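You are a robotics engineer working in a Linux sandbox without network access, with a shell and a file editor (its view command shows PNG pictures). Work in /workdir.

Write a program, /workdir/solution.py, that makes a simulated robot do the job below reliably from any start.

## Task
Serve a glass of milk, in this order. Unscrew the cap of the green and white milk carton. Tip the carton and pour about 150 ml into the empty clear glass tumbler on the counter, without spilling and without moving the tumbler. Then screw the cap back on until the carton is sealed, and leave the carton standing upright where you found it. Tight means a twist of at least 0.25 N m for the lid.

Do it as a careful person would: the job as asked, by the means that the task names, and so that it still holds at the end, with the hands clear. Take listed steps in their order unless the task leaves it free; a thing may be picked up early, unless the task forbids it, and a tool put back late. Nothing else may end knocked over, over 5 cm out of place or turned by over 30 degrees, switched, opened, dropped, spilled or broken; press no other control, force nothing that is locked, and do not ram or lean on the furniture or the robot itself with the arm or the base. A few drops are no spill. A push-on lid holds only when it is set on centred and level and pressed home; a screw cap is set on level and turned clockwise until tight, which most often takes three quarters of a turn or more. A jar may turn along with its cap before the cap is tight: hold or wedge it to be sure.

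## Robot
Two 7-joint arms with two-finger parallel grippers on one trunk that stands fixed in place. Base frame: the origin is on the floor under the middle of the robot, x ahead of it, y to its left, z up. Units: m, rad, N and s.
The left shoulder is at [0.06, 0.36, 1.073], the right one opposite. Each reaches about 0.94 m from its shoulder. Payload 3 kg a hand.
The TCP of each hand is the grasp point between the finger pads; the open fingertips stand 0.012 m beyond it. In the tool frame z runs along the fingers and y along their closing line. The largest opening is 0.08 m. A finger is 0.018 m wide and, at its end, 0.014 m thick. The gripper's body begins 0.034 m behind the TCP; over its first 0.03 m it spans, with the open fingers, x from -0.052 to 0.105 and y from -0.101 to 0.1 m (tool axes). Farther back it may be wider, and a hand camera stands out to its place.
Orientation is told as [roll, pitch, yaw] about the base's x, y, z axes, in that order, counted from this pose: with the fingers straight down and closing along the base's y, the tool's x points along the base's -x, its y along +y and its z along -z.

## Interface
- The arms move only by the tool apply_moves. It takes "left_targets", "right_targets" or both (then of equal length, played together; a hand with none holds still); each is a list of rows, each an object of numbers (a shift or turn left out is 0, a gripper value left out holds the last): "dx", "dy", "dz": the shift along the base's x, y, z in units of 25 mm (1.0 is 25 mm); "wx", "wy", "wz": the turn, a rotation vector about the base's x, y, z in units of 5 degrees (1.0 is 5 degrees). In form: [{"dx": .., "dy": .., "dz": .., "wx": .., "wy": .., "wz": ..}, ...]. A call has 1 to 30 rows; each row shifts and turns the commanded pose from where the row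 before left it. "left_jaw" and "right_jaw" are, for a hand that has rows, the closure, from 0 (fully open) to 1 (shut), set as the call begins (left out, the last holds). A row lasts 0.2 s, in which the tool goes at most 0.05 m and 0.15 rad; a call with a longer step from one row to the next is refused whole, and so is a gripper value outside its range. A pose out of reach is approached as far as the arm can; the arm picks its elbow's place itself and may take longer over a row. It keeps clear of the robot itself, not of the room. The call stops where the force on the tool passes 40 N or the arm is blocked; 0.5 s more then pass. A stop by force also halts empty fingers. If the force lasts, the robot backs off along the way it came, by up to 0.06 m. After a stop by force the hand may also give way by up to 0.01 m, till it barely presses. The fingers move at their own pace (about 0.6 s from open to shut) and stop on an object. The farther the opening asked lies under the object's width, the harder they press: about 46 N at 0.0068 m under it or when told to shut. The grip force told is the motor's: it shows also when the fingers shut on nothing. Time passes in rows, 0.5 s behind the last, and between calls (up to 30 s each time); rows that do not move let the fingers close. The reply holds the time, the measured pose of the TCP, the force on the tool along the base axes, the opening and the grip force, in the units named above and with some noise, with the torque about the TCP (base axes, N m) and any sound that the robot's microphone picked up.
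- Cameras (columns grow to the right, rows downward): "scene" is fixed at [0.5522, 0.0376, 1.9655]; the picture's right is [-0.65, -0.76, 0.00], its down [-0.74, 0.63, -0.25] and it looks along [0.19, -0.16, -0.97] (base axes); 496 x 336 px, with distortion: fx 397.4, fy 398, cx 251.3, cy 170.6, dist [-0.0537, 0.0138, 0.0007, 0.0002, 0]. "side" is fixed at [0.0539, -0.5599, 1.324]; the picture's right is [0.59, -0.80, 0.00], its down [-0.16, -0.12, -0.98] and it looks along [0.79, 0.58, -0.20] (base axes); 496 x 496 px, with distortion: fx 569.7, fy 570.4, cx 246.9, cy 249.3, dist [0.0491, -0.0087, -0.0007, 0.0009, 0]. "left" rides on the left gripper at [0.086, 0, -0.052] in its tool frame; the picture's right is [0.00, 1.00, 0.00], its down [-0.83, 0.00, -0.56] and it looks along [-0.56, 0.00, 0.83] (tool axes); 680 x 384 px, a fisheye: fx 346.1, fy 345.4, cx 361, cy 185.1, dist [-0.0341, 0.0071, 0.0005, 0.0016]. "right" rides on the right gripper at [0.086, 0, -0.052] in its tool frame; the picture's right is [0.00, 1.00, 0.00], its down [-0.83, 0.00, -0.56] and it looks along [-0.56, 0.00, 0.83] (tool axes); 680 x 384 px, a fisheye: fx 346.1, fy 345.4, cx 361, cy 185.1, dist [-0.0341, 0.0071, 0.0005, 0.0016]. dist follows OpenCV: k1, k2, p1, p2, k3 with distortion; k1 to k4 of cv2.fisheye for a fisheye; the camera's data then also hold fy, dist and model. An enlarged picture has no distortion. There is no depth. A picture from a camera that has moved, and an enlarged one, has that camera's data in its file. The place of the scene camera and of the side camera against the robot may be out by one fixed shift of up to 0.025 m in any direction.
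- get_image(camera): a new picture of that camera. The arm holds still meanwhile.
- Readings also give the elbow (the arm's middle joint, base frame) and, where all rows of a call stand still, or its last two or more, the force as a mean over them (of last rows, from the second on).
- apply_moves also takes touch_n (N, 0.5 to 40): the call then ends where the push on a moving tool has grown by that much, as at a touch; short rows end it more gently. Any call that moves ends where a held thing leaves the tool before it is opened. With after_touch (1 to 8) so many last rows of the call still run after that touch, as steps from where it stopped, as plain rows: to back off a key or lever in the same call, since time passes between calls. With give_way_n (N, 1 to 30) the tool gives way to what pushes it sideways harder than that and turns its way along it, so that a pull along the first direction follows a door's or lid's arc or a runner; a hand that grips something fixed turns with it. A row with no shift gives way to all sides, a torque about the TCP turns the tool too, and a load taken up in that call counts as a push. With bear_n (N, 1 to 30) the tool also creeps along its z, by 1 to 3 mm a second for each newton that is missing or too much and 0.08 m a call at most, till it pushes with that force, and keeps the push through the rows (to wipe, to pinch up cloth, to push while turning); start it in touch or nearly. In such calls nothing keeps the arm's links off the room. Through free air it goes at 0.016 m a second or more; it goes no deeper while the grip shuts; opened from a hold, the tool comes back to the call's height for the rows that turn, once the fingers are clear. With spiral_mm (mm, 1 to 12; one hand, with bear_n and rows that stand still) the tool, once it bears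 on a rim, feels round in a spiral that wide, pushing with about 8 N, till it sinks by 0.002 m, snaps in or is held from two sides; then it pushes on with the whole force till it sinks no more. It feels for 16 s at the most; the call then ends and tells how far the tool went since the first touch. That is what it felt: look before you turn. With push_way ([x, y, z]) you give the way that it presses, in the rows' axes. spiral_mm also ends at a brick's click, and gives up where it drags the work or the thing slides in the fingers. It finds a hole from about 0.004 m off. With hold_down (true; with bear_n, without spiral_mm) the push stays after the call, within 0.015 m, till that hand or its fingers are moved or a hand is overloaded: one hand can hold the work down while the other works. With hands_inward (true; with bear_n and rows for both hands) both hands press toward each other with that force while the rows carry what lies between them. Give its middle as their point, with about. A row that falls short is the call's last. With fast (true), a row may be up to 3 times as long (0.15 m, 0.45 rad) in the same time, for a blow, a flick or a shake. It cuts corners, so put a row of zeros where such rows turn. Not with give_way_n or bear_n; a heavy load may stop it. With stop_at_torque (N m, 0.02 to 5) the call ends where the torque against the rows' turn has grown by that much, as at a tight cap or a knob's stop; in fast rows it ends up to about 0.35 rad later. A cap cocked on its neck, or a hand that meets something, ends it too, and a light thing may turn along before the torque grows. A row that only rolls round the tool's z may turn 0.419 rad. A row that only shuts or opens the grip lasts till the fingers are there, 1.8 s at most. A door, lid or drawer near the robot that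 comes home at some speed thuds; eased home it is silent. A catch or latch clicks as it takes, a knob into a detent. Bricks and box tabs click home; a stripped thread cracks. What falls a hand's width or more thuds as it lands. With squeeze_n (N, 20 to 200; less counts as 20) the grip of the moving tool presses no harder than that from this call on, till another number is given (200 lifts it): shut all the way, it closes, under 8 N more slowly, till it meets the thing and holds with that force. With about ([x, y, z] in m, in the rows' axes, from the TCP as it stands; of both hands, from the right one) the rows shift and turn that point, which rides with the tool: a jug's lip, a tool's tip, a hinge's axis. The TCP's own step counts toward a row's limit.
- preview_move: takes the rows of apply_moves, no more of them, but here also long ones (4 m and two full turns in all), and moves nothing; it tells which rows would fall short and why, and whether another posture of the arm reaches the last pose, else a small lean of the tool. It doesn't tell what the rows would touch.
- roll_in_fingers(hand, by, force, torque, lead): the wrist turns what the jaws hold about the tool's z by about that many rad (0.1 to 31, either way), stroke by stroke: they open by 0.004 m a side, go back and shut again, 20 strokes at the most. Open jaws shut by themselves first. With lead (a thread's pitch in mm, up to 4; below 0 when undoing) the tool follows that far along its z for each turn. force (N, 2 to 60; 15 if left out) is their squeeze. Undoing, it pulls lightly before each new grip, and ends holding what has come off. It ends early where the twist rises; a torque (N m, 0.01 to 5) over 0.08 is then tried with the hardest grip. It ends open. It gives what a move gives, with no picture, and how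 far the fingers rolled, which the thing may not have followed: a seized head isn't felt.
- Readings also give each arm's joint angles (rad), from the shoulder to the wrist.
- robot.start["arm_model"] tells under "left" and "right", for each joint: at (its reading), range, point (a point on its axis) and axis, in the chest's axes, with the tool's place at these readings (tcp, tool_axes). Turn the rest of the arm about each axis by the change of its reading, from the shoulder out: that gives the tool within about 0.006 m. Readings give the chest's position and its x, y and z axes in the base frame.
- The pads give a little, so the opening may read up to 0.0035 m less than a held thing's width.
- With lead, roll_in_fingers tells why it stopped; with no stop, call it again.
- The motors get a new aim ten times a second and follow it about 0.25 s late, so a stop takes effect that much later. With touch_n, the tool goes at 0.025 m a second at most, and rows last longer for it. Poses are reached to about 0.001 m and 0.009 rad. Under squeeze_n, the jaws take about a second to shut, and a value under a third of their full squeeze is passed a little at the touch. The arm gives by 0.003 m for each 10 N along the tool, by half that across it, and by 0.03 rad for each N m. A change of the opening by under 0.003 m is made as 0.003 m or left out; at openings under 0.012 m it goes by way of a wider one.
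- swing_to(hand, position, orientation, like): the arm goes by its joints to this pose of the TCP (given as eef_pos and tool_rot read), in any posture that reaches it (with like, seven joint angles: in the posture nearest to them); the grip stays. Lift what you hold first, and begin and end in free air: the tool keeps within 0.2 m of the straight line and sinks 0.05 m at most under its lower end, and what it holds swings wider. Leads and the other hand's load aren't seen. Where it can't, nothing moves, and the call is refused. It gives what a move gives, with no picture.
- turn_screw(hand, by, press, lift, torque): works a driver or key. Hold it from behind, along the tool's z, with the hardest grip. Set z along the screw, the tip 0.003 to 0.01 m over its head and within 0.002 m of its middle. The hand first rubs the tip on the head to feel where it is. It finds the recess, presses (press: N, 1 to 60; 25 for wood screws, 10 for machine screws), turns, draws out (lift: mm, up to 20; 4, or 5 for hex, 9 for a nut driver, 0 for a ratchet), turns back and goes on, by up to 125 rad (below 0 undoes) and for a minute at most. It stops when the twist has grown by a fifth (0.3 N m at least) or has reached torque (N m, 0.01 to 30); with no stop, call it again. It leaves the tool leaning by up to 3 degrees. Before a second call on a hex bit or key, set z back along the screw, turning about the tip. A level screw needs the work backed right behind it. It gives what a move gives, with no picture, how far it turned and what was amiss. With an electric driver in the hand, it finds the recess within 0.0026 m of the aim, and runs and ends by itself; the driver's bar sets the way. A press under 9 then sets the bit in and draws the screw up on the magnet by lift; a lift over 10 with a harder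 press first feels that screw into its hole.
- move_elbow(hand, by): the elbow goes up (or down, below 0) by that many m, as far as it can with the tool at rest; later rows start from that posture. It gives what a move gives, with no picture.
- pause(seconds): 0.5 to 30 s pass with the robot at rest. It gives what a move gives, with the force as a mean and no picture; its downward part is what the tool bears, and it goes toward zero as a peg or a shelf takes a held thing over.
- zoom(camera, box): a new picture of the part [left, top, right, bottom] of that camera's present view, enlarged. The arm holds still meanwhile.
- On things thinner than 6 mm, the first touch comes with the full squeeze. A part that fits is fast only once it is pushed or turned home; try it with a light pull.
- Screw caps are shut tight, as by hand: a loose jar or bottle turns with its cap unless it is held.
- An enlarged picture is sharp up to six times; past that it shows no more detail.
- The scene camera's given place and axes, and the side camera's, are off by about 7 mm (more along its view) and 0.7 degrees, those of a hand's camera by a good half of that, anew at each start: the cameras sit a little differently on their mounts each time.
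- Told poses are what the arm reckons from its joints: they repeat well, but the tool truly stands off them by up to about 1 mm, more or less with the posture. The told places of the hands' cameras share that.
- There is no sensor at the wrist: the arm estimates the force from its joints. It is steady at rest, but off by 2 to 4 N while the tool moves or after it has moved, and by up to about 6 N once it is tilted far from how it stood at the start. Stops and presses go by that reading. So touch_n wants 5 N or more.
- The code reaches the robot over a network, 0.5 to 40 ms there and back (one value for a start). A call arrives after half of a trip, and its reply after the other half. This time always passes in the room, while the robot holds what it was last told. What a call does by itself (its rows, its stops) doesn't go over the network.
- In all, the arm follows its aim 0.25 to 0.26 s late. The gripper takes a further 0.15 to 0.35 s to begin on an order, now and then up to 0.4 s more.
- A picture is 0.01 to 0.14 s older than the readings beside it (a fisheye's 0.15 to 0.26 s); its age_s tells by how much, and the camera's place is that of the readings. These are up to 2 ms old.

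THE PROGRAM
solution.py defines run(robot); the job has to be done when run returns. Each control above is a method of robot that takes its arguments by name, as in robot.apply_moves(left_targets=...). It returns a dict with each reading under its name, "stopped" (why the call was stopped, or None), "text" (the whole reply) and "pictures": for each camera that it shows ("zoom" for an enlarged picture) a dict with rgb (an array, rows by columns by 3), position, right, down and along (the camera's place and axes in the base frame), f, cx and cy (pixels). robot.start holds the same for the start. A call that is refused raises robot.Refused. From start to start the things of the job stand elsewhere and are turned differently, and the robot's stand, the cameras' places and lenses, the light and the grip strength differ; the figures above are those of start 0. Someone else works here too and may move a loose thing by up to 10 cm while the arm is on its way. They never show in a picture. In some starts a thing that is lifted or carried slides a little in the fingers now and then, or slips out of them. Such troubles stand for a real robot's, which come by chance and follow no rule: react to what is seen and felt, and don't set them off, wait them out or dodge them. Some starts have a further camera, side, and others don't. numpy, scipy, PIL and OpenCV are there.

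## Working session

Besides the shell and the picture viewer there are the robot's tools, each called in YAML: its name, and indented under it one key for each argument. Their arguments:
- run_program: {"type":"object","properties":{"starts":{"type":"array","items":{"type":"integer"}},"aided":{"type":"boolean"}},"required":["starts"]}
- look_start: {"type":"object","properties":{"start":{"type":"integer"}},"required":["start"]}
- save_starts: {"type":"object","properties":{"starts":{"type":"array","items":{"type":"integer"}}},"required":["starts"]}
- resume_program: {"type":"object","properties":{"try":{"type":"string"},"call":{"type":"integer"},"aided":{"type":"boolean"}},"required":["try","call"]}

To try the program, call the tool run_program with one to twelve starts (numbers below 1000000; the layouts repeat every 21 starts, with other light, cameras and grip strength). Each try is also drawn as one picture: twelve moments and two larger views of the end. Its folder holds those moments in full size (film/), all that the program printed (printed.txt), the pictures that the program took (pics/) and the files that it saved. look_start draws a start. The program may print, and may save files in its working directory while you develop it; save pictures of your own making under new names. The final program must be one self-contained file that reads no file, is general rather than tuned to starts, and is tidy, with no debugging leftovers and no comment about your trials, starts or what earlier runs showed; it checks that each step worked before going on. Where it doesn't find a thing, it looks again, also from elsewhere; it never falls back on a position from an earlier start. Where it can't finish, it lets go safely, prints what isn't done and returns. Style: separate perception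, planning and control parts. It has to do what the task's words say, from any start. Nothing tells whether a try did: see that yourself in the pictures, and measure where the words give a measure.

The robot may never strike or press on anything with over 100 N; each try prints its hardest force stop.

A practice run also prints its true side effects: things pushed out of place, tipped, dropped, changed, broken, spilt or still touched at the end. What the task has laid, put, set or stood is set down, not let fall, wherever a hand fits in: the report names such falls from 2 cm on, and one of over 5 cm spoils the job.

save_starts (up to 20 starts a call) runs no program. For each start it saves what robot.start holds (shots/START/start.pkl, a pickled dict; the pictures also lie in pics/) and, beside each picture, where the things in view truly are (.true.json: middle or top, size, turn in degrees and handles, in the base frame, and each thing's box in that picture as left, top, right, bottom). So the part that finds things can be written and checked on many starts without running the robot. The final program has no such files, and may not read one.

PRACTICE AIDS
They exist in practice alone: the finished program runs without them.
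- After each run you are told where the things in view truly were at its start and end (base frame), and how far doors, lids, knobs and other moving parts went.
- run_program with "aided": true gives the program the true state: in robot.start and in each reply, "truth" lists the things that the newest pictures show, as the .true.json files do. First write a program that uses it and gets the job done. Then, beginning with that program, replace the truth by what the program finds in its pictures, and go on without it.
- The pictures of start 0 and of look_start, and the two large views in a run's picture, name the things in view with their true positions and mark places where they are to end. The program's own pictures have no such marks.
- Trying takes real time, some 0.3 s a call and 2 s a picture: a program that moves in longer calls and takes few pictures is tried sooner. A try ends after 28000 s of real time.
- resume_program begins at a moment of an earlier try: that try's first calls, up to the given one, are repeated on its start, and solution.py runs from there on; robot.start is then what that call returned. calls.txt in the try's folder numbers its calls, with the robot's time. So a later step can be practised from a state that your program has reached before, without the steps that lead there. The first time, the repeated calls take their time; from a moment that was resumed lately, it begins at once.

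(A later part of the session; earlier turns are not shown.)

```bash
cd /workdir; cat src/c_plan.py
```

```text
# ----------------------------------------------------------------------------- planning

GRIP_HEIGHTS = (0.140, 0.153)   # the higher one passes over the glass
GRIP_SHORT = 0.005          # the TCP stays this far short of the carton's axis
CARRY_LIFT = 0.020
STAND_OFF = 0.130
FULL_TILT = np.radians(105)
HOVER = 0.050               # the helper looks at neck or cap with its TCP this far above
CAP_GRIP = 0.0135           # from the cap's rim up to the TCP that holds it
CRAMPED = 6.0               # cost from which on the carton is first moved to a better place
BLOCKED = 100.0             # cost of a path that cannot be taken

HAND_BALLS = np.array(
    [(x, y, z, 0.020) for x in (-0.012, 0.012) for y in (-0.085, -0.045, 0, 0.045, 0.085) for z in (-0.056, -0.09)]
    + [(0.086, 0, -0.054, 0.022), (0.06, 0, -0.085, 0.014)]
    + [(-0.038, y, z, 0.014) for y in (-0.01, 0.01) for z in (-0.055, -0.08)]
    + [(0, s * y, z, r) for s in (-1, 1) for y, z, r in ((0.06, -0.13, 0.03), (0.047, 0, 0.012), (0.055, -0.025, 0.014))])
CARTON_FROM_NECK = np.array(
    [(h - NECK_HEIGHT, a * CARTON_SIDE / 2, b * CARTON_SIDE / 2)
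     for h in np.linspace(0, SHOULDER_HEIGHT + 0.003, 9) for a in (-1, 0, 1) for b in (-1, 0, 1) if a or b])


def angle_about(axis, u, v):
    u, v = (w - np.multiply.outer(w @ axis, axis) for w in (u, v))
    return np.arctan2(np.cross(u, v) @ axis, np.sum(u * v, -1))


def two_turns(outer, inner, start, end, branch):
    """Angles about two axes at right angles that take start to end; nan where there are none."""
    a, b = end @ outer, start @ inner
    rest = np.sum(start * start, -1) - a ** 2 - b ** 2
    middle = (np.multiply.outer(a, outer) + np.multiply.outer(b, inner)
              + np.multiply.outer(branch * np.sqrt(np.where(rest > 0, rest, np.nan)), np.cross(outer, inner)))
    return angle_about(outer, middle, end), angle_about(inner, start, middle)


class ArmModel:
    """Kinematics of one arm, for batches of postures, with balls that wrap its links."""

    def __init__(self, model, chest):
        self.home = np.array(model["at"])
        self.low, self.high = np.array(model["range"]).T
        self.point = np.array(model["point"]) + chest
        self.axis = unit(np.array(model["axis"]))
        self.tcp = np.array(model["tcp"]) + chest
        self.axes = nearest_rotation(np.array(model["tool_axes"]).T)
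        self.cross = np.cross(np.eye(3), self.axis[:, None, :])
        self.ball_link, self.ball_centre, self.ball_radius = map(np.array, zip(*self._link_balls()))

    def _link_balls(self):
        shoulder, upper, elbow, wrist = self.point[1:5]
        fore = self.axis[4] * np.sign(self.axis[4] @ (wrist - elbow))
        hinge, tool = self.axis[5], self.axes[:, 2]
        offset = self.tcp - wrist - tool * (tool @ (self.tcp - wrist))
        return ([(2, shoulder + t * (upper - shoulder), 0.07) for t in (0.5, 1.0)]
                + [(3, elbow + t * self.axis[3], 0.07) for t in (-0.05, 0.05)]
                + [(4, wrist - t * fore, 0.062) for t in (0.31, 0.25, 0.2)]
                + [(4, wrist - t * fore + 0.08 * hinge, 0.04) for t in (0.17, 0.12, 0.07)]
                + [(4, wrist + t * hinge, 0.058) for t in (0.035, 0.075)]
                + [(5, wrist, 0.058), (5, wrist + offset / 2 - 0.02 * tool, 0.052)]
                + [(5, wrist + offset + t * tool, 0.052) for t in (-0.035, 0.0, 0.035)]
                + [(6, self.tcp - 0.13 * tool, 0.052)])

    def _turns(self, joint, angle):
        k = self.cross[joint]
        return np.eye(3) + np.sin(angle)[:, None, None] * k + (1 - np.cos(angle))[:, None, None] * (k @ k)

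    def _frames(self, q):
        turned, moved, frames = np.eye(3), 0.0, []
        for joint, point in enumerate(self.point):
            own = self._turns(joint, q[:, joint] - self.home[joint])
            moved = moved + (turned @ (point - own @ point)[..., None])[..., 0]
            turned = turned @ own
            frames.append((turned, moved))
        return (np.stack(part, 1) for part in zip(*frames))

    def balls(self, q):
        turned, moved = self._frames(q.reshape(-1, 7))
        centres = np.einsum("nkij,kj->nki", turned[:, self.ball_link], self.ball_centre) + moved[:, self.ball_link]
        return centres.reshape(q.shape[:-1] + (-1, 3))

    def freedom(self, q):
        """How far (rad) a posture is from the joint limits and from the stretched elbow."""
        return np.minimum(np.minimum(q - self.low, self.high - q).min(-1), q[..., 3] - 0.5)

    def postures(self, pose, count=60):
        """Postures that reach a pose, in closed form for a sweep of the last joint."""
        last = np.tile(np.linspace(self.low[6], self.high[6], count), 4) - self.home[6]
        wrist_branch, shoulder_branch = np.repeat([[1, 1, -1, -1], [1, -1, 1, -1]], count, axis=1)
        shoulder, elbow, wrist, axis = self.point[0], self.point[3], self.point[4], self.axis
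        back = lambda m: m.transpose(0, 2, 1)
        whole = pose_axes(pose) @ self.axes.T
        six = whole @ back(self._turns(6, last))
        wrist_now = pose[:3] + whole @ (self.point[6] - self.tcp) + six @ (wrist - self.point[6])
        u, v = wrist - elbow, shoulder - elbow
        cosine = (u @ u + v @ v - np.sum((wrist_now - shoulder) ** 2, 1)) / (2 * np.sqrt((u @ u) * (v @ v)))
        bend = angle_about(axis[3], u, v)
        t4 = bend - np.sign(bend) * np.arccos(np.where(np.abs(cosine) < 1, cosine, np.nan))
        t5, t6 = two_turns(axis[4], axis[5], np.einsum("nji,nj->ni", six, shoulder - wrist_now),
                           back(self._turns(3, t4)) @ v - u, wrist_branch)
        three = six @ back(self._turns(3, t4) @ self._turns(4, t5) @ self._turns(5, t6))
        t1, t2 = two_turns(axis[0], axis[1], axis[2], three @ axis[2], shoulder_branch)
        t3 = angle_about(axis[2], axis[3], back(self._turns(0, t1) @ self._turns(1, t2)) @ three @ axis[3])
        q = (np.column_stack([t1, t2, t3, t4, t5, t6, last]) + self.home - self.low) % (2 * np.pi) + self.low
        return q[np.all(q <= self.high, 1) & (np.abs(q[:, 0]) < 1.8)]

    def follow(self, q, poses):
        """Postures along paths with the least joint motion, as the arm itself takes them, and their freedom."""
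        q = np.broadcast_to(q, (len(poses), 7)).copy()
        axes, path, freedom = pose_axes(poses), [], []
        for k in range(poses.shape[1]):
            for _ in range(4):
                turned, moved = self._frames(q)
                tcp = turned[:, 6] @ self.tcp + moved[:, 6]
                miss = np.hstack([poses[:, k, :3] - tcp, 0.3 * turn_between(turned[:, 6] @ self.axes, axes[:, k])])
                axis = np.einsum("nkij,kj->nki", turned, self.axis)
                lever = tcp[:, None] - np.einsum("nkij,kj->nki", turned, self.point) - moved
                jac = np.concatenate([np.cross(axis, lever), 0.3 * axis], 2)
                step = (jac @ np.linalg.solve(jac.transpose(0, 2, 1) @ jac + 1e-4 * np.eye(6), miss[..., None]))[..., 0]
                q = q + np.clip(step, -0.4, 0.4)
            path.append(q)
            freedom.append(np.where(np.linalg.norm(miss, axis=1) < 0.002, self.freedom(q), -1.0))
        return np.stack(path, 1), np.min(freedom, 0)


@dataclass
class Scene:
    edge: float             # x of the counter's front
    carton: np.ndarray      # middle of its foot
    carton_yaw: float
    glass: np.ndarray       # middle of its foot
    bare: np.ndarray        # spots where the counter itself was seen


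def corner_gap(a, b):
    return np.hypot(np.maximum(a, 0), np.maximum(b, 0)) + np.minimum(np.maximum(a, b), 0)


def room_gaps(scene, points, radius, carton_stands=False):
    """Least gap of each path to the room, and to the edge of the counter's free strip."""
    x, z = points[..., 0], points[..., 2]
    gaps = [corner_gap(scene.edge - x, z - COUNTER_Z),
            corner_gap(scene.edge + APPLIANCE_DEPTH - x, z - APPLIANCE_TOP) + 0.008]
    standing = [(scene.glass, GLASS_RADIUS, GLASS_HEIGHT)] + carton_stands * [(scene.carton, 0.05, CAP_TOP)]
    for foot, width, height in standing:
        gaps.append(corner_gap(np.hypot(x - foot[0], points[..., 1] - foot[1]) - width, z - foot[2] - height))
    least = lambda gap: (gap - radius).reshape(len(points), -1).min(1)
    return least(np.min(gaps, 0)), least(corner_gap(scene.edge + FREE_DEPTH - x, z - APPLIANCE_TOP))


def body_balls(arm, q, poses):
    centres = np.concatenate([arm.balls(q), in_base(poses, HAND_BALLS[:, :3])], -2)
    return centres, np.concatenate([arm.ball_radius, HAND_BALLS[:, 3]])


def gap_between(centres, radius, other_centres, other_radius):
    """Least gap of each path's balls to one fixed set of balls."""
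    a, b = centres.reshape(len(centres), -1, 3), other_centres.reshape(-1, 3)
    apart = np.sqrt(np.maximum(np.sum(a * a, -1)[..., None] + np.sum(b * b, -1) - 2 * a @ b.T, 0))
    return (np.min(apart - np.resize(other_radius, len(b)), -1) - np.resize(radius, a.shape[1])).min(1)


def path_cost(freedom, gap, strip_gap, wanted_gap=0.025):
    """Zero for a roomy path; it grows as joints near their limits and gaps get narrow."""
    return (3 * (np.maximum(0.5 - freedom, 0) / 0.5) ** 2 + 2 * (np.maximum(wanted_gap - gap, 0) / wanted_gap) ** 2
            + 20 * np.maximum(0.02 - strip_gap, 0) + BLOCKED * ((freedom < 0.05) | (gap < 0.004)))


def rate_path(arm, scene, q, poses, neck=None, wanted_gap=0.025):
    path, freedom = arm.follow(q, poses)
    gap, strip = room_gaps(scene, *body_balls(arm, path, poses))
    if neck is not None:
        gap, strip = np.minimum((gap, strip), room_gaps(scene, in_base(poses, neck + CARTON_FROM_NECK), 0.0))
    return path, path_cost(freedom, gap, strip, wanted_gap)


def travel(waypoints):
    legs = np.diff(waypoints, axis=-2)
    return (np.linalg.norm(legs[..., :3], axis=-1) + 0.15 * np.abs(legs[..., 3:]).sum(-1)).sum(-1)


def level_pose(position, yaw, tilt=0.0):
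    """Fingers level and along yaw, the camera above them; tilt rolls the hand to its right."""
    return np.array([*position, yaw, np.pi / 2, np.pi + tilt])


def grasp_pose(carton, yaw, neck):
    """The grasp that puts the carton's neck at that place in the tool frame."""
    return level_pose(carton + (NECK_HEIGHT - neck[0]) * UP - neck[2] * heading(yaw), yaw)


def reach_poses(grasp, scene):
    """The way to a grasp: ready above the counter's front, stand-off, grasp."""
    stand_off = shifted(grasp, -STAND_OFF * heading(grasp[3]))
    ready = shifted(stand_off, 0.16 * UP - 0.03 * heading(grasp[3]))
    ready[0] = min(ready[0], scene.edge - 0.06)
    return np.array([ready, stand_off, grasp])


def eye_pose(target, yaw, elevation, distance):
    """The pose whose camera looks at target from that distance and elevation, facing along yaw."""
    pose = np.array([0, 0, 0, yaw, np.pi / 2 - elevation - EYE_LEAN, 0])
    eye = target + distance * (np.sin(elevation) * UP - np.cos(elevation) * heading(yaw))
    return shifted(pose, eye - pose_axes(pose) @ EYE_IN_TOOL)


def rest_pose(hand):
    return np.array([0.42, 0.42 * SIDE[hand], 1.32, -0.3 * SIDE[hand], 0, 0])


def down_pose(position, yaw):
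    return np.array([*position, yaw, 0.0, 0.0])


def survey_poses(hand):
    """Three slanting and two steep views of the counter, all above anything that stands on it."""
    poses = []
    for x, y, z, *angles in ((0.47, 0.25, 1.33, -25, 20, 0), (0.58, 0.28, 1.31, -55, 8, 0), (0.54, 0.06, 1.30, 15, 15, 0),
                             (0.70, 0.00, 1.36, -15, 55, 180), (0.72, 0.26, 1.36, 0, 52, 180)):
        pose = np.array([0, 0, 0, *np.radians(angles) * [SIDE[hand], 1, SIDE[hand]]])
        poses.append(shifted(pose, [x, SIDE[hand] * y, z] - pose_axes(pose) @ EYE_IN_TOOL))
    return poses


def tilt_holding(volume):
    """The tilt at which the carton holds just that many ml."""
    tilts, inner = np.radians(np.arange(100, 20, -0.25)), CARTON_SIDE - 0.002
    along = NECK_HEIGHT - np.linspace(0, SHOULDER_HEIGHT, 200)
    depth = np.clip(inner / 2 - NECK_RADIUS + along / np.tan(tilts)[:, None], 0, inner)
    return np.interp(volume, 1e6 * inner * SHOULDER_HEIGHT * depth.mean(1), tilts)


def pour_pose(hand, glass, yaw, tilt, neck):
    """The holder's pose at one tilt: the lip over the glass, as low as hand and carton allow."""
    side, cos, sin = SIDE[hand], np.cos(tilt), np.sin(tilt)
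    pose = level_pose(np.zeros(3), yaw, side * tilt)
    short = 0.013 + 0.075 * max(0.0, 1 - tilt / np.radians(55))
    lip = pose_axes(pose) @ (neck + [0, side * NECK_RADIUS, 0])
    flank = CARTON_SIDE / 2 - NECK_RADIUS
    height = max(NECK_HEIGHT * cos + flank * sin + 0.02,
                 (neck[0] + 0.032) * cos + (0.104 - NECK_RADIUS) * sin + 0.014,
                 GLASS_HEIGHT + 0.014 + (flank + (GLASS_RADIUS - 0.013) * max(cos, 0)) / max(sin, 0.8))
    return shifted(pose, glass + height * UP - short * heading(yaw - side * np.pi / 2) - lip)


def free_places(scene, ys, depth):
    """Those places along the counter's front where its pattern was seen to be bare."""
    places = np.array([[scene.edge + depth, y, COUNTER_Z] for y in ys])
    return places[np.linalg.norm(places[:, None] - scene.bare, axis=2).min(1) < 0.05]


def parking_places(scene, helper):
    places = free_places(scene, SIDE[helper] * np.arange(0.16, 0.49, 0.04), 0.05)
    return places[np.linalg.norm(places - scene.carton, axis=1) > 0.09]


@dataclass
class Pouring:
    yaw: float
    approach: np.ndarray    # holder: from the work pose to the side of the glass
    watch: np.ndarray       # helper: from its rest pose to the pose that it watches from
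    cost: float


@dataclass
class Plan:
    """A way to take the carton and carry it, either to the work pose or to another place on the counter."""
    holder: str
    neck: np.ndarray        # top of the carton's neck in the holder's tool frame
    ready_posture: np.ndarray
    reach: np.ndarray       # ready, stand-off, grasp
    carry: np.ndarray       # lifted, two corners, end
    end_posture: np.ndarray     # at the work pose, or at the ready pose of the other place
    cost: float
    cap_yaw: float = 0.0    # of the helper over the neck
    leave: np.ndarray = None    # like reach, at the other place


class Planner:
    """Picks the hands and their paths by playing candidates through the arm models."""

    def __init__(self, start):
        chest = np.array(start["chest position"])
        self.arms = {hand: ArmModel(start["arm_model"][hand], chest) for hand in HANDS}
        self.rest = {hand: arm.follow(arm.home, between([[*arm.tcp, 0, 0, 0], rest_pose(hand)], 8)[None])[0][0, -1]
                     for hand, arm in self.arms.items()}

    def plan(self, scene, holders):
        """How to serve with the carton where it stands or, if that is cramped, how to move it first; None if neither."""
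        direct = self.serving(scene, holders)
        return direct if direct and direct.cost < CRAMPED else self.staging(scene, holders) or direct

    def serving(self, scene, holders):
        """The best plan in which one of these hands holds the carton all through the job, or None."""
        best, bound = None, BLOCKED
        for holder, grasp, neck in self._grasps(scene, holders):
            works = [level_pose([0.58, SIDE[holder] * y, grasp[2] + CARRY_LIFT], grasp[3] + swing)
                     for y in (0.06, -0.02, -0.10) for swing in (-0.5, 0.0, 0.5)]
            for plan in self._holds(holder, scene, grasp, neck, works)[:8]:
                if plan.cost < bound - 0.5:
                    plan.cap_yaw, cost = self._capping(plan)
                    plan.cost += cost
                if plan.cost < bound - 0.5:
                    plan.cost += self.cap_route(plan, scene, parking_places(scene, OTHER[holder]), plan.end_posture)[1]
                if plan.cost < bound - 0.2:
                    plan.cost += self.pouring(holder, scene, plan.carry[-1], plan.end_posture, neck).cost
                    if plan.cost < bound:
                        best, bound = plan, plan.cost
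        return best

    def staging(self, scene, holders):
        """The best plan that stands the carton where it is easy to serve from, or None."""
        places = [place for place in free_places(scene, np.arange(-0.1, 0.21, 0.1), 0.07)
                  if np.linalg.norm(place - scene.glass) > 0.15 and np.linalg.norm(place - scene.carton) > 0.005]
        best, bound = None, BLOCKED
        for foot, yaw in itertools.product(places, (0.5, -0.3)):
            spin = wrapped(yaw - scene.carton_yaw, np.pi / 2)
            move = self._moving(scene, foot, [spin, spin - np.copysign(np.pi / 2, spin)])
            plan = move and move.cost < bound - 1.5 and self.serving(replace(scene, carton=foot, carton_yaw=yaw), holders)
            if plan and move.cost + plan.cost < bound:
                best, bound = move, move.cost + plan.cost
        return best

    def homing(self, scene, foot, yaw):
        """The best plan that stands the carton at that foot and yaw, or None: the way from there, played backward."""
        way = self._moving(replace(scene, carton=foot, carton_yaw=yaw), scene.carton, [scene.carton_yaw - yaw])
        return way and replace(way, ready_posture=way.end_posture, reach=way.leave, carry=way.carry[::-1], leave=way.reach)

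    def _moving(self, scene, foot, spins):
        """The best plan that stands the carton at that foot, turned by one of the spins; None if there is none."""
        plans = []
        for holder, grasp, neck in self._grasps(scene, HANDS):
            ends = [grasp_pose(foot + CARRY_LIFT * UP, grasp[3] + spin, neck) for spin in spins]
            for plan in self._holds(holder, scene, grasp, neck, ends):
                plan.leave = reach_poses(shifted(plan.carry[-1], -CARRY_LIFT * UP), scene)
                poses = between([plan.carry[-1], *plan.leave[::-1]], 4)
                path, cost = rate_path(self.arms[holder], scene, plan.end_posture, poses[None])
                plans.append(replace(plan, end_posture=path[0, -1], cost=plan.cost + cost[0]))
        return min((plan for plan in plans if plan.cost < BLOCKED), key=lambda plan: plan.cost, default=None)

    @staticmethod
    def _grasps(scene, holders):
        yaws = wrapped(scene.carton_yaw, np.pi / 2) + np.pi / 2 * np.array([0, -1, 1])
        for height, holder, yaw in itertools.product(GRIP_HEIGHTS, holders, yaws[np.abs(yaws) < np.radians(80)]):
            neck = np.array([NECK_HEIGHT - height, 0.0, GRIP_SHORT])
            yield holder, grasp_pose(scene.carton, yaw, neck), neck

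    def _holds(self, hand, scene, grasp, neck, ends):
        """Plans that carry the carton from the grasp to one of the end poses, the best first."""
        arm = self.arms[hand]
        q = arm.postures(grasp)
        q = q[arm.freedom(q) > 0.05]
        if not len(q):
            return []
        q = q[np.argsort(-arm.freedom(q))][::1 + len(q) // 16]
        reach = reach_poses(grasp, scene)
        poses = np.vstack([grasp, between(reach[::-1], 4)])
        backward, cost = rate_path(arm, scene, q, np.broadcast_to(poses, (len(q),) + poses.shape))
        cost += 50 * (grasp[2] - COUNTER_Z - GRIP_HEIGHTS[0])
        chosen, plans = [], []
        for k in np.argsort(cost):
            if cost[k] < BLOCKED and len(chosen) < 3 and all(np.linalg.norm(q[k] - other) > 1.0 for other in chosen):
                chosen.append(q[k])
                routes = np.concatenate([self._carries(grasp, end) for end in ends])
                path, total = rate_path(arm, scene, q[k], between(routes, 3), neck, CARRY_LIFT)
                total += cost[k] + 0.5 * travel(routes) + 4 * (routes[:, 0, 2] - grasp[2] - CARRY_LIFT)
                plans += [Plan(hand, neck, backward[k, -1], reach, routes[n], path[n, -1], total[n])
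                          for group in np.split(np.arange(len(routes)), len(ends))
                          for n in [group[total[group].argmin()]] if total[n] < BLOCKED]
        return sorted(plans, key=lambda plan: plan.cost)

    @staticmethod
    def _carries(grasp, end):
        """Ways from just over the grasp to an end pose: straight, round the glass, or over it."""
        routes = []
        for lift, dodge in [(0.0, dodge) for dodge in (0.0, -0.05, 0.05, -0.10, 0.10)] + [(GLASS_HEIGHT, 0.0)]:
            lifted = shifted(grasp, (CARRY_LIFT + lift) * UP)
            front = np.array([end[0], lifted[1] + dodge, lifted[2], *(lifted[3:] + end[3:]) / 2])
            routes.append([lifted, shifted(lifted, [-0.02, dodge, 0]), front, end])
        return np.array(routes)

    def way_back(self, plan, scene, pose, q):
        """The holder's waypoints from a pose to just over the place where it took the carton."""
        routes = self._carries(plan.reach[2], pose)[:, ::-1]
        routes = np.concatenate([routes, routes[:1, [0, 0, 0, 3]]])
        cost = rate_path(self.arms[plan.holder], scene, q, between(routes, 4), plan.neck, CARRY_LIFT)[1]
        return routes[np.argmin(cost + 0.5 * travel(routes) + 4 * routes[:, -1, 2]), 1:]

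    def _capping(self, plan):
        """The best yaw for the helper over the neck, and its cost."""
        helper = OTHER[plan.holder]
        arm, holder = self.arms[helper], self.arms[plan.holder]
        neck = in_base(plan.carry[-1], plan.neck)[0]
        line = neck - arm.point[0]
        yaws = np.arctan2(line[1], line[0]) - SIDE[helper] * np.array([0.0, 0.4, 0.8])
        routes = np.array([[rest_pose(helper), down_pose(neck + 0.08 * UP, yaw), down_pose(neck, yaw)] for yaw in yaws])
        poses = between(routes, 4)
        path, freedom = arm.follow(self.rest[helper], poses)
        apart = gap_between(*body_balls(arm, path, poses), holder.balls(plan.end_posture), holder.ball_radius)
        cost = path_cost(freedom, apart, 1.0, 0.04)
        return yaws[cost.argmin()], cost.min()

    def cap_route(self, plan, scene, places, holder_q):
        """The helper's way from beside the held carton to just over the best of these places, and its cost.

        It runs low over the counter and ends with a quarter turn.
        """
        hand = OTHER[plan.holder]
        arm, side, work = self.arms[hand], SIDE[hand], plan.carry[-1]
        high, low = in_base(work, plan.neck)[0, 2] + HOVER, COUNTER_Z + CAP_GRIP + CARRY_LIFT
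        routes = np.array([[rest_pose(hand), down_pose([0.58, y, high], yaw), down_pose([0.60, y, low], yaw),
                            down_pose([*place[:2], low], yaw), down_pose([*place[:2], low], turned)]
                           for place in places for y in (0.33 * side, 0.44 * side)
                           for yaw, turned in side * np.radians([(-45, 45), (45, -45), (0, -90)])])
        poses = between(routes, 5)
        path, cost = rate_path(arm, scene, self.rest[hand], poses, wanted_gap=CARRY_LIFT)
        helper = body_balls(arm, path, poses)
        apart = np.minimum(gap_between(*helper, *body_balls(self.arms[plan.holder], holder_q, work)),
                           gap_between(*helper, in_base(work, plan.neck + CARTON_FROM_NECK), 0.005))
        cost = cost + path_cost(1.0, apart, 1.0, 0.04) + 0.5 * travel(routes[:, 1:])
        return routes[cost.argmin(), 1:], cost.min()

    def pouring(self, hand, scene, work, q, neck):
        """The best way to pour from the work pose, and the helper's way to watch it."""
        arm = self.arms[hand]
        yaws = np.radians(np.arange(-60, 61, 10))
        routes = []
        for yaw in yaws:
            tilting = [pour_pose(hand, scene.glass, yaw, tilt, neck) for tilt in np.linspace(0, FULL_TILT, 8)]
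            routes.append([work, [work[0], *tilting[0][1:]], *tilting])
        routes = np.array(routes)
        poses = np.concatenate([between(routes[:, :3], 4), routes[:, 3:]], 1)
        path, cost = rate_path(arm, scene, q, poses, neck, 0.012)
        cost = cost + 0.5 * travel(routes[:, :3])
        best = Pouring(0.0, routes[0, :3], routes[0, :3], np.inf)
        for k in np.argsort(cost)[:3]:
            if cost[k] < min(best.cost, BLOCKED):
                watch, watch_cost = self._watching(OTHER[hand], scene, arm, path[k], poses[k], neck)
                if cost[k] + watch_cost < best.cost:
                    best = Pouring(yaws[k], routes[k, :3], watch, cost[k] + watch_cost)
        return best

    def _watching(self, helper, scene, holder, holder_path, holder_poses, neck):
        arm, target = self.arms[helper], scene.glass + 0.07 * UP
        views = np.array([eye_pose(target, -SIDE[helper] * np.radians(yaw), np.radians(21), distance)
                          for yaw in (35, 50, 65, 80, 95, 110) for distance in (0.25, 0.31, 0.37)])
        routes = np.array([[rest_pose(helper), shifted(view, 0.12 * UP - 0.05 * heading(view[3])), view] for view in views])
        poses = between(routes, 4)
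        path, cost = rate_path(arm, scene, self.rest[helper], poses, wanted_gap=0.04)
        centres, radius = body_balls(holder, holder_path, holder_poses)
        load = in_base(holder_poses, neck + CARTON_FROM_NECK[-8:])
        watching = body_balls(arm, path[:, -1], views)
        apart = np.minimum(gap_between(*watching, centres, radius), gap_between(*watching, load, 0.012))
        eyes = in_base(views, EYE_IN_TOOL)[:, 0]
        marks = circle(scene.glass + 0.05 * UP, 0.025, 6)
        sight = eyes[:, None, None] + np.linspace(0.1, 0.9, 12)[:, None, None] * (marks - eyes[:, None])[:, None]
        hidden = np.maximum(0.01 - gap_between(sight, 0.0, centres[-4:], radius), 0)
        cost = (cost + path_cost(1.0, apart - 0.015, 1.0, 0.03) + 150 * hidden
                + 3 * (np.linalg.norm(eyes - target, axis=1) - 0.25))
        return routes[cost.argmin()], cost.min()
```

```bash
cd /workdir; cat src/d_move.py; cat dev/log.py; cat dev/sum.sh
```

```text
# ----------------------------------------------------------------------------- control

class Hand:
    """Moves one hand and reads it.  While it carries the carton, its poses ride with the carton's slide."""

    def __init__(self, robot, name, readings, rest_posture):
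        self.robot, self.name, self.readings, self.rest_posture = robot, name, readings, rest_posture
        self.aim = down_pose(self.read("eef_pos"), 0.0)
        self.slide, self.mount = np.zeros(3), np.zeros(6)

    def call(self, control, **arguments):
        reply = getattr(self.robot, control)(**arguments)
        self.readings.update(reply)
        return reply["stopped"]

    def read(self, what):
        return np.array(self.readings[f"{self.name}_{what}"], float)

    def picture(self):
        return self.robot.get_image(camera=self.name)["pictures"][self.name]

    def view(self):
        return View(self.picture(), self.mount)

    def move(self, steps, **options):
        """Plays rows of shifts (m) and turns (rad); returns why they were stopped, if they were."""
        rows = [dict(zip(("dx", "dy", "dz", "wx", "wy", "wz"), map(float, step)))
                for step in np.asarray(steps) / np.repeat([0.025, np.radians(5)], 3)]
        for first in range(0, len(rows), 30):
            stopped = self.call("apply_moves", **{self.name + "_targets": rows[first:first + 30]}, **options)
            if stopped:
                return stopped

    def glide(self, goal, speed=0.2, spin=0.7, **options):
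        """One straight, gently started move; returns why it was stopped, if it was."""
        shift, pivot = np.array([self.slide[0], 0, self.slide[1]]), turn([0, self.slide[2], 0])
        tool = Rotation.from_euler("xyz", self.read("tool_rot")).as_matrix() @ FINGERS_DOWN
        here, lag = self.read("eef_pos") + tool @ shift, turn_between(pose_axes(self.aim), tool @ pivot)
        yaw, pitch, roll = np.abs(goal - self.aim)[3:]
        seconds = max(np.linalg.norm(goal[:3] - here) / speed, (np.hypot(yaw + roll, pitch) + np.linalg.norm(lag)) / spin, 0.01)
        count = int(np.ceil(seconds / 0.2)) + 2 * (seconds > 0.08)
        pace = np.minimum(np.minimum(np.arange(count) + 1, count - np.arange(count)), 3)
        share = np.concatenate([[0], np.cumsum(pace) / pace.sum()])[:, None]
        frames = turn((1 - share) * lag) @ pose_axes(self.aim + share * (goal - self.aim)) @ pivot.T
        places = here + share * (goal[:3] - here) - frames @ shift
        stopped = self.move(np.hstack([np.diff(places, axis=0), turn_between(frames[:-1], frames[1:])]), **options)
        done = np.argmin(np.linalg.norm(places - self.read("eef_pos"), axis=1)) if stopped else -1
        self.aim = self.aim + share[done] * (goal - self.aim)
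        return stopped

    def go(self, waypoints, **options):
        """Moves through free air."""
        for goal in np.atleast_2d(waypoints):
            stopped = self.glide(goal, **options)
            if stopped:
                raise Slipped(self.name) if "left the tool" in stopped else Trouble(f"the {self.name} hand was {stopped}")

    def view_from(self, pose, **options):
        self.go(pose, **options)
        return self.view()

    def lower(self, goal, beyond=0.005):
        """Goes down till it meets something; that is expected at the goal."""
        for _ in range(3):
            stopped = self.glide(shifted(goal, -beyond * UP), speed=0.015, touch_n=6)
            if not stopped or self.aim[2] < goal[2] + 0.006:
                return

    def nudge(self, up):
        """Asks the tool a little way up or down, and returns how far it rose."""
        before = self.read("eef_pos")[2]
        self.move([[0, 0, up / 4, 0, 0, 0]] * 4)
        return self.read("eef_pos")[2] - before

    def rise(self, height):
        self.go(shifted(self.aim, max(height - self.aim[2], 0) * UP))

    def swing(self, pose, posture):
        with warnings.catch_warnings():
            warnings.simplefilter("ignore")
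            angles = Rotation.from_matrix(pose_axes(pose) @ FINGERS_DOWN).as_euler("xyz")
        stopped = self.call("swing_to", hand=self.name, position=pose[:3].tolist(), orientation=angles.tolist(),
                            like=posture.tolist())
        if stopped:
            raise Trouble(f"the {self.name} hand was {stopped}")
        self.aim = pose.copy()

    def swing_to_rest(self):
        self.swing(rest_pose(self.name), self.rest_posture)

    def rest(self):
        """Goes straight to the rest pose, and there takes the posture from which its paths are planned."""
        self.go(rest_pose(self.name))
        if np.abs(self.read("joint angles") - self.rest_posture).max() > 0.15:
            self.swing_to_rest()

    def open(self, width=JAW_SPAN):
        self.move(np.zeros((1, 6)), **{self.name + "_jaw": 1 - width / JAW_SPAN})

    def shut(self):
        self.open(0.0)

    def holds(self, width):
        return -0.005 < self.read("width") - width < 0.003

    def adopt_pose(self, last_joint):
        """Takes the present pose, fingers down, as the aim after the robot has turned the wrist by itself."""
        yaw = self.aim[3] + SIDE[self.name] * (self.read("joint angles")[6] - last_joint)
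        self.aim = down_pose(self.read("eef_pos"), yaw + wrapped(self.read("tool_rot")[2] - yaw))


# ---- development only
import pickle, sys, functools
np.set_printoptions(precision=4, suppress=True, linewidth=220)
_out = open("log.txt", "w"); _print = print; _stack = []; _S = [None]; _J = [None]
def print(*a):
    _print(*a, file=_out, flush=True)
    if not str(a[0]).startswith((" ", "#")): _print(*a)
def _log(*a): print(" " * len(_stack) + f" [{_S[0].n} {_S[0].clock:.1f}]", *a)
class Spy:
    def __init__(s, robot): s._r = robot; s.start = robot.start; s.Refused = robot.Refused; s.n = 0; s.rec = []; s.truth = {}; s.clock = 0; s.said = None; s._note("start", {}, robot.start)
    def _note(s, name, kw, rep):
        t0 = time.process_time()
        for t in rep.get("truth") or []: s.truth[t["name"]] = t
        s.clock = rep.get("clock", s.clock)
        s.rec.append(dict(n=s.n, name=name, tag="/".join(_stack), kw=kw, rep={k: v for k, v in rep.items() if k != "pictures"}, pics=dict(rep.get("pictures") or {})))
    def __getattr__(s, name):
        def call(**kw):
            s.n += 1
            try: rep = getattr(s._r, name)(**kw)
            except s.Refused as e: _log("REFUSED", name, e); raise
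            s._note(name, kw, rep)
            if rep.get("stopped"): _log(name, "STOP:", rep['stopped'][:110])
            for l in rep["text"].split("\n"):
                if not l.startswith(("left", "right", "chest", "clock", "stopped")) and name not in ("get_image", "zoom") and l != s.said:
                    _log(name, "text:", l[:160])
                    if l.startswith("stops so far"): s.said = l
            return rep
        return call
def _t(name):
    t = _S[0].truth.get(name)
    return np.array(t["centre"]) if t else np.full(3, np.nan)
def _tt(name):
    t = _S[0].truth.get(name)
    return f"{name} {t['centre']} y{t['yaw']} t{t['tilt']}" if t else ""
def _mm(v): return np.round(np.asarray(v) * 1000, 1)
def _hook(owner, name, say=None, nest=False):
    f = owner[name] if isinstance(owner, dict) else getattr(owner, name)
    @functools.wraps(f)
    def g(*a, **k):
        if nest: _log(">", name); _stack.append(name)
        t0 = time.process_time()
        try: r = f(*a, **k)
        except Exception as e:
            if nest: _log("!", name, repr(e)[:150])
            raise
        finally:
            if nest: _stack.pop()
        if say:
            try: _log(name, say(r, *a, **k), f"({time.process_time() - t0:.1f}s)" if time.process_time() - t0 > 0.25 else "")
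            except Exception as e: _log(name, "say failed", repr(e))
        return r
    owner.__setitem__(name, g) if isinstance(owner, dict) else setattr(owner, name, g)
_g = globals()
for _n in "survey move_carton take_carton reach_carton carry recover set_down put_back open_carton park_cap search_cap fetch_cap close_carton pour visit_glass fill_glass tip".split(): _hook(Job, _n, nest=True)
_hook(Job, "sight_neck", lambda r, j: f"{r} carton-true err {_mm(r - _t('milk carton') - [0, 0, .117])} {_tt('lid')} {_tt('milk carton')}", True)
_hook(Job, "start_thread", lambda r, j, neck: f"{r} {_tt('lid')}", True)
_hook(Job, "tighten", lambda r, j: f"{np.degrees(r):.0f} deg", True)
_hook(_g, "calibrate", lambda r, p: f"{len(r[2])} spots {_mm(r[0]['left'])} {_mm(r[0]['right'])}")
_hook(_g, "find_carton", lambda r, v: f"{r[0]} q={r[1]:.2f} err {_mm(r[0][:2] - _t('milk carton')[:2])} {_tt('milk carton')}")
_hook(_g, "find_glass", lambda r, *a, **k: f"{r[0]} m={r[1]:.2f} err {_mm((r[0] - _t('tumbler'))[:2])}")
_hook(_g, "find_edge", lambda r, *a: f"{r:.3f}")
_hook(_g, "carton_unmoved", lambda r, *a: f"{r} {_tt('milk carton') if not r else ''}")
_hook(_g, "carton_seen_at", lambda r, *a: f"{r} {_tt('milk carton')}")
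_hook(_g, "find_rim", lambda r, v, g: f"{_mm(r[0] - g)} q={r[1]:.2f}")
_hook(_g, "find_spout", lambda r, v, g, c: f"{_mm(r[0] - g)} q={r[1]:.2f}")
_hook(_g, "find_cap", lambda r, v, g, c: f"{r} off {None if r is None else _mm((r - g)[:2])} {_tt('lid')}")
_hook(GripWatch, "update", lambda r, w, p: f"q={r:.2f} {_mm(w.slide[:2])} {np.degrees(w.slide[2]):.1f} {_tt('milk carton')}")
_hook(LevelGauge, "read", lambda r, w, p, most: f"{r[0]:.0f} ml q={r[1]:.2f} tilt {np.degrees(abs(_J[0].holder.aim[5] - np.pi)):.1f} age {p.get('age_s')} Fz {_J[0].holder.read('contact_force')[2]}")
for _n in ("plan", "homing"): _hook(Planner, _n, lambda r, *a, **k: r and f"{r.holder} cost {r.cost:.2f} neck {r.neck[0]:.3f} yaw {np.degrees(r.reach[0, 3]):.0f} end {r.carry[-1, :4]} cap_yaw {r.cap_yaw:.2f} move {r.leave is not None}")
_hook(Hand, "lower", lambda r, h, goal, beyond=0: f"{h.name} ends {_mm(h.read('eef_pos') - goal[:3])} F {h.read('contact_force')}")
_hook(Hand, "nudge", lambda r, h, up: f"{up} -> {r * 1000:.1f} {_tt('lid')} {_tt('milk carton')}")
_hook(Hand, "swing", lambda r, h, pose, q: f"{h.name} off {h.read('joint angles') - q}")
_hook(Hand, "shut", lambda r, h: f"{h.name} {h.read('width')} {h.read('finger_force')}")
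_move = Hand.move
def _moved(h, steps, **k):
    r = _move(h, steps, **k)
    if _stack and _stack[-1] in ("start_thread", "tighten"):
        j = _J[0]; _log("   z", h.read("eef_pos"), round(np.degrees(h.read("tool_rot")[2])), h.read("contact_force"), "Mz", h.read("moment")[2], "| A", j.holder.read("contact_force")[2], j.holder.read("moment")[2], k)
    return r
Hand.move = _moved
_glide = Hand.glide
def _glided(h, goal, **k):
    r = _glide(h, goal, **k)
    e = h.read("eef_pos") - goal[:3]
    if not r and not h.slide.any() and np.linalg.norm(e) > 0.004: _log("MISS", h.name, _mm(e), goal, h.read("joint angles"))
    return r
Hand.glide = _glided
def run(robot):
    spy = _S[0] = Spy(robot)
    try:
        _J[0] = Job(spy); _J[0].serve()
    except Exception:
        import traceback; print(traceback.format_exc())
    finally:
        for r in spy.rec: r["pics"] = {c: dict(p, rgb=cv2.imencode(".png", np.ascontiguousarray(p["rgb"]))[1]) for c, p in r["pics"].items()}
        pickle.dump(spy.rec, open("rec.pkl", "wb")); _log("end")
#!/bin/bash
cd /workdir/runs
for r in "$@"; do echo "== $r"
grep -E "^ *\[[0-9. ]+\] (! |REFUSED|MISS|plan |homing |tighten |start_thread |carton_unmoved False|carton_seen_at False|> recover)|^Not|^The|Traceback|STOP" $r/log.txt | grep -v -E "come off|as was asked" | sed 's/^ *//' | cut -c1-200
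grep " read " $r/log.txt | tail -1 | sed 's/^ *//'
echo "rises:" $(grep "nudge 0.008" $r/log.txt | awk '{print $6}') "| max swing off" $(grep " swing " $r/log.txt | python -c "
import sys,re
print(max(abs(float(x)) for l in sys.stdin for x in re.findall(r'-?\d+\.\d*',l.split('off')[1].split(']')[0])))") "| min grip q" $(grep " update " $r/log.txt | sed 's/.*q=//' | cut -c1-4 | sort | head -1) "| last slide" $(grep " update " $r/log.txt | tail -1 | sed 's/.*q=//;s/milk.*//')
done
```

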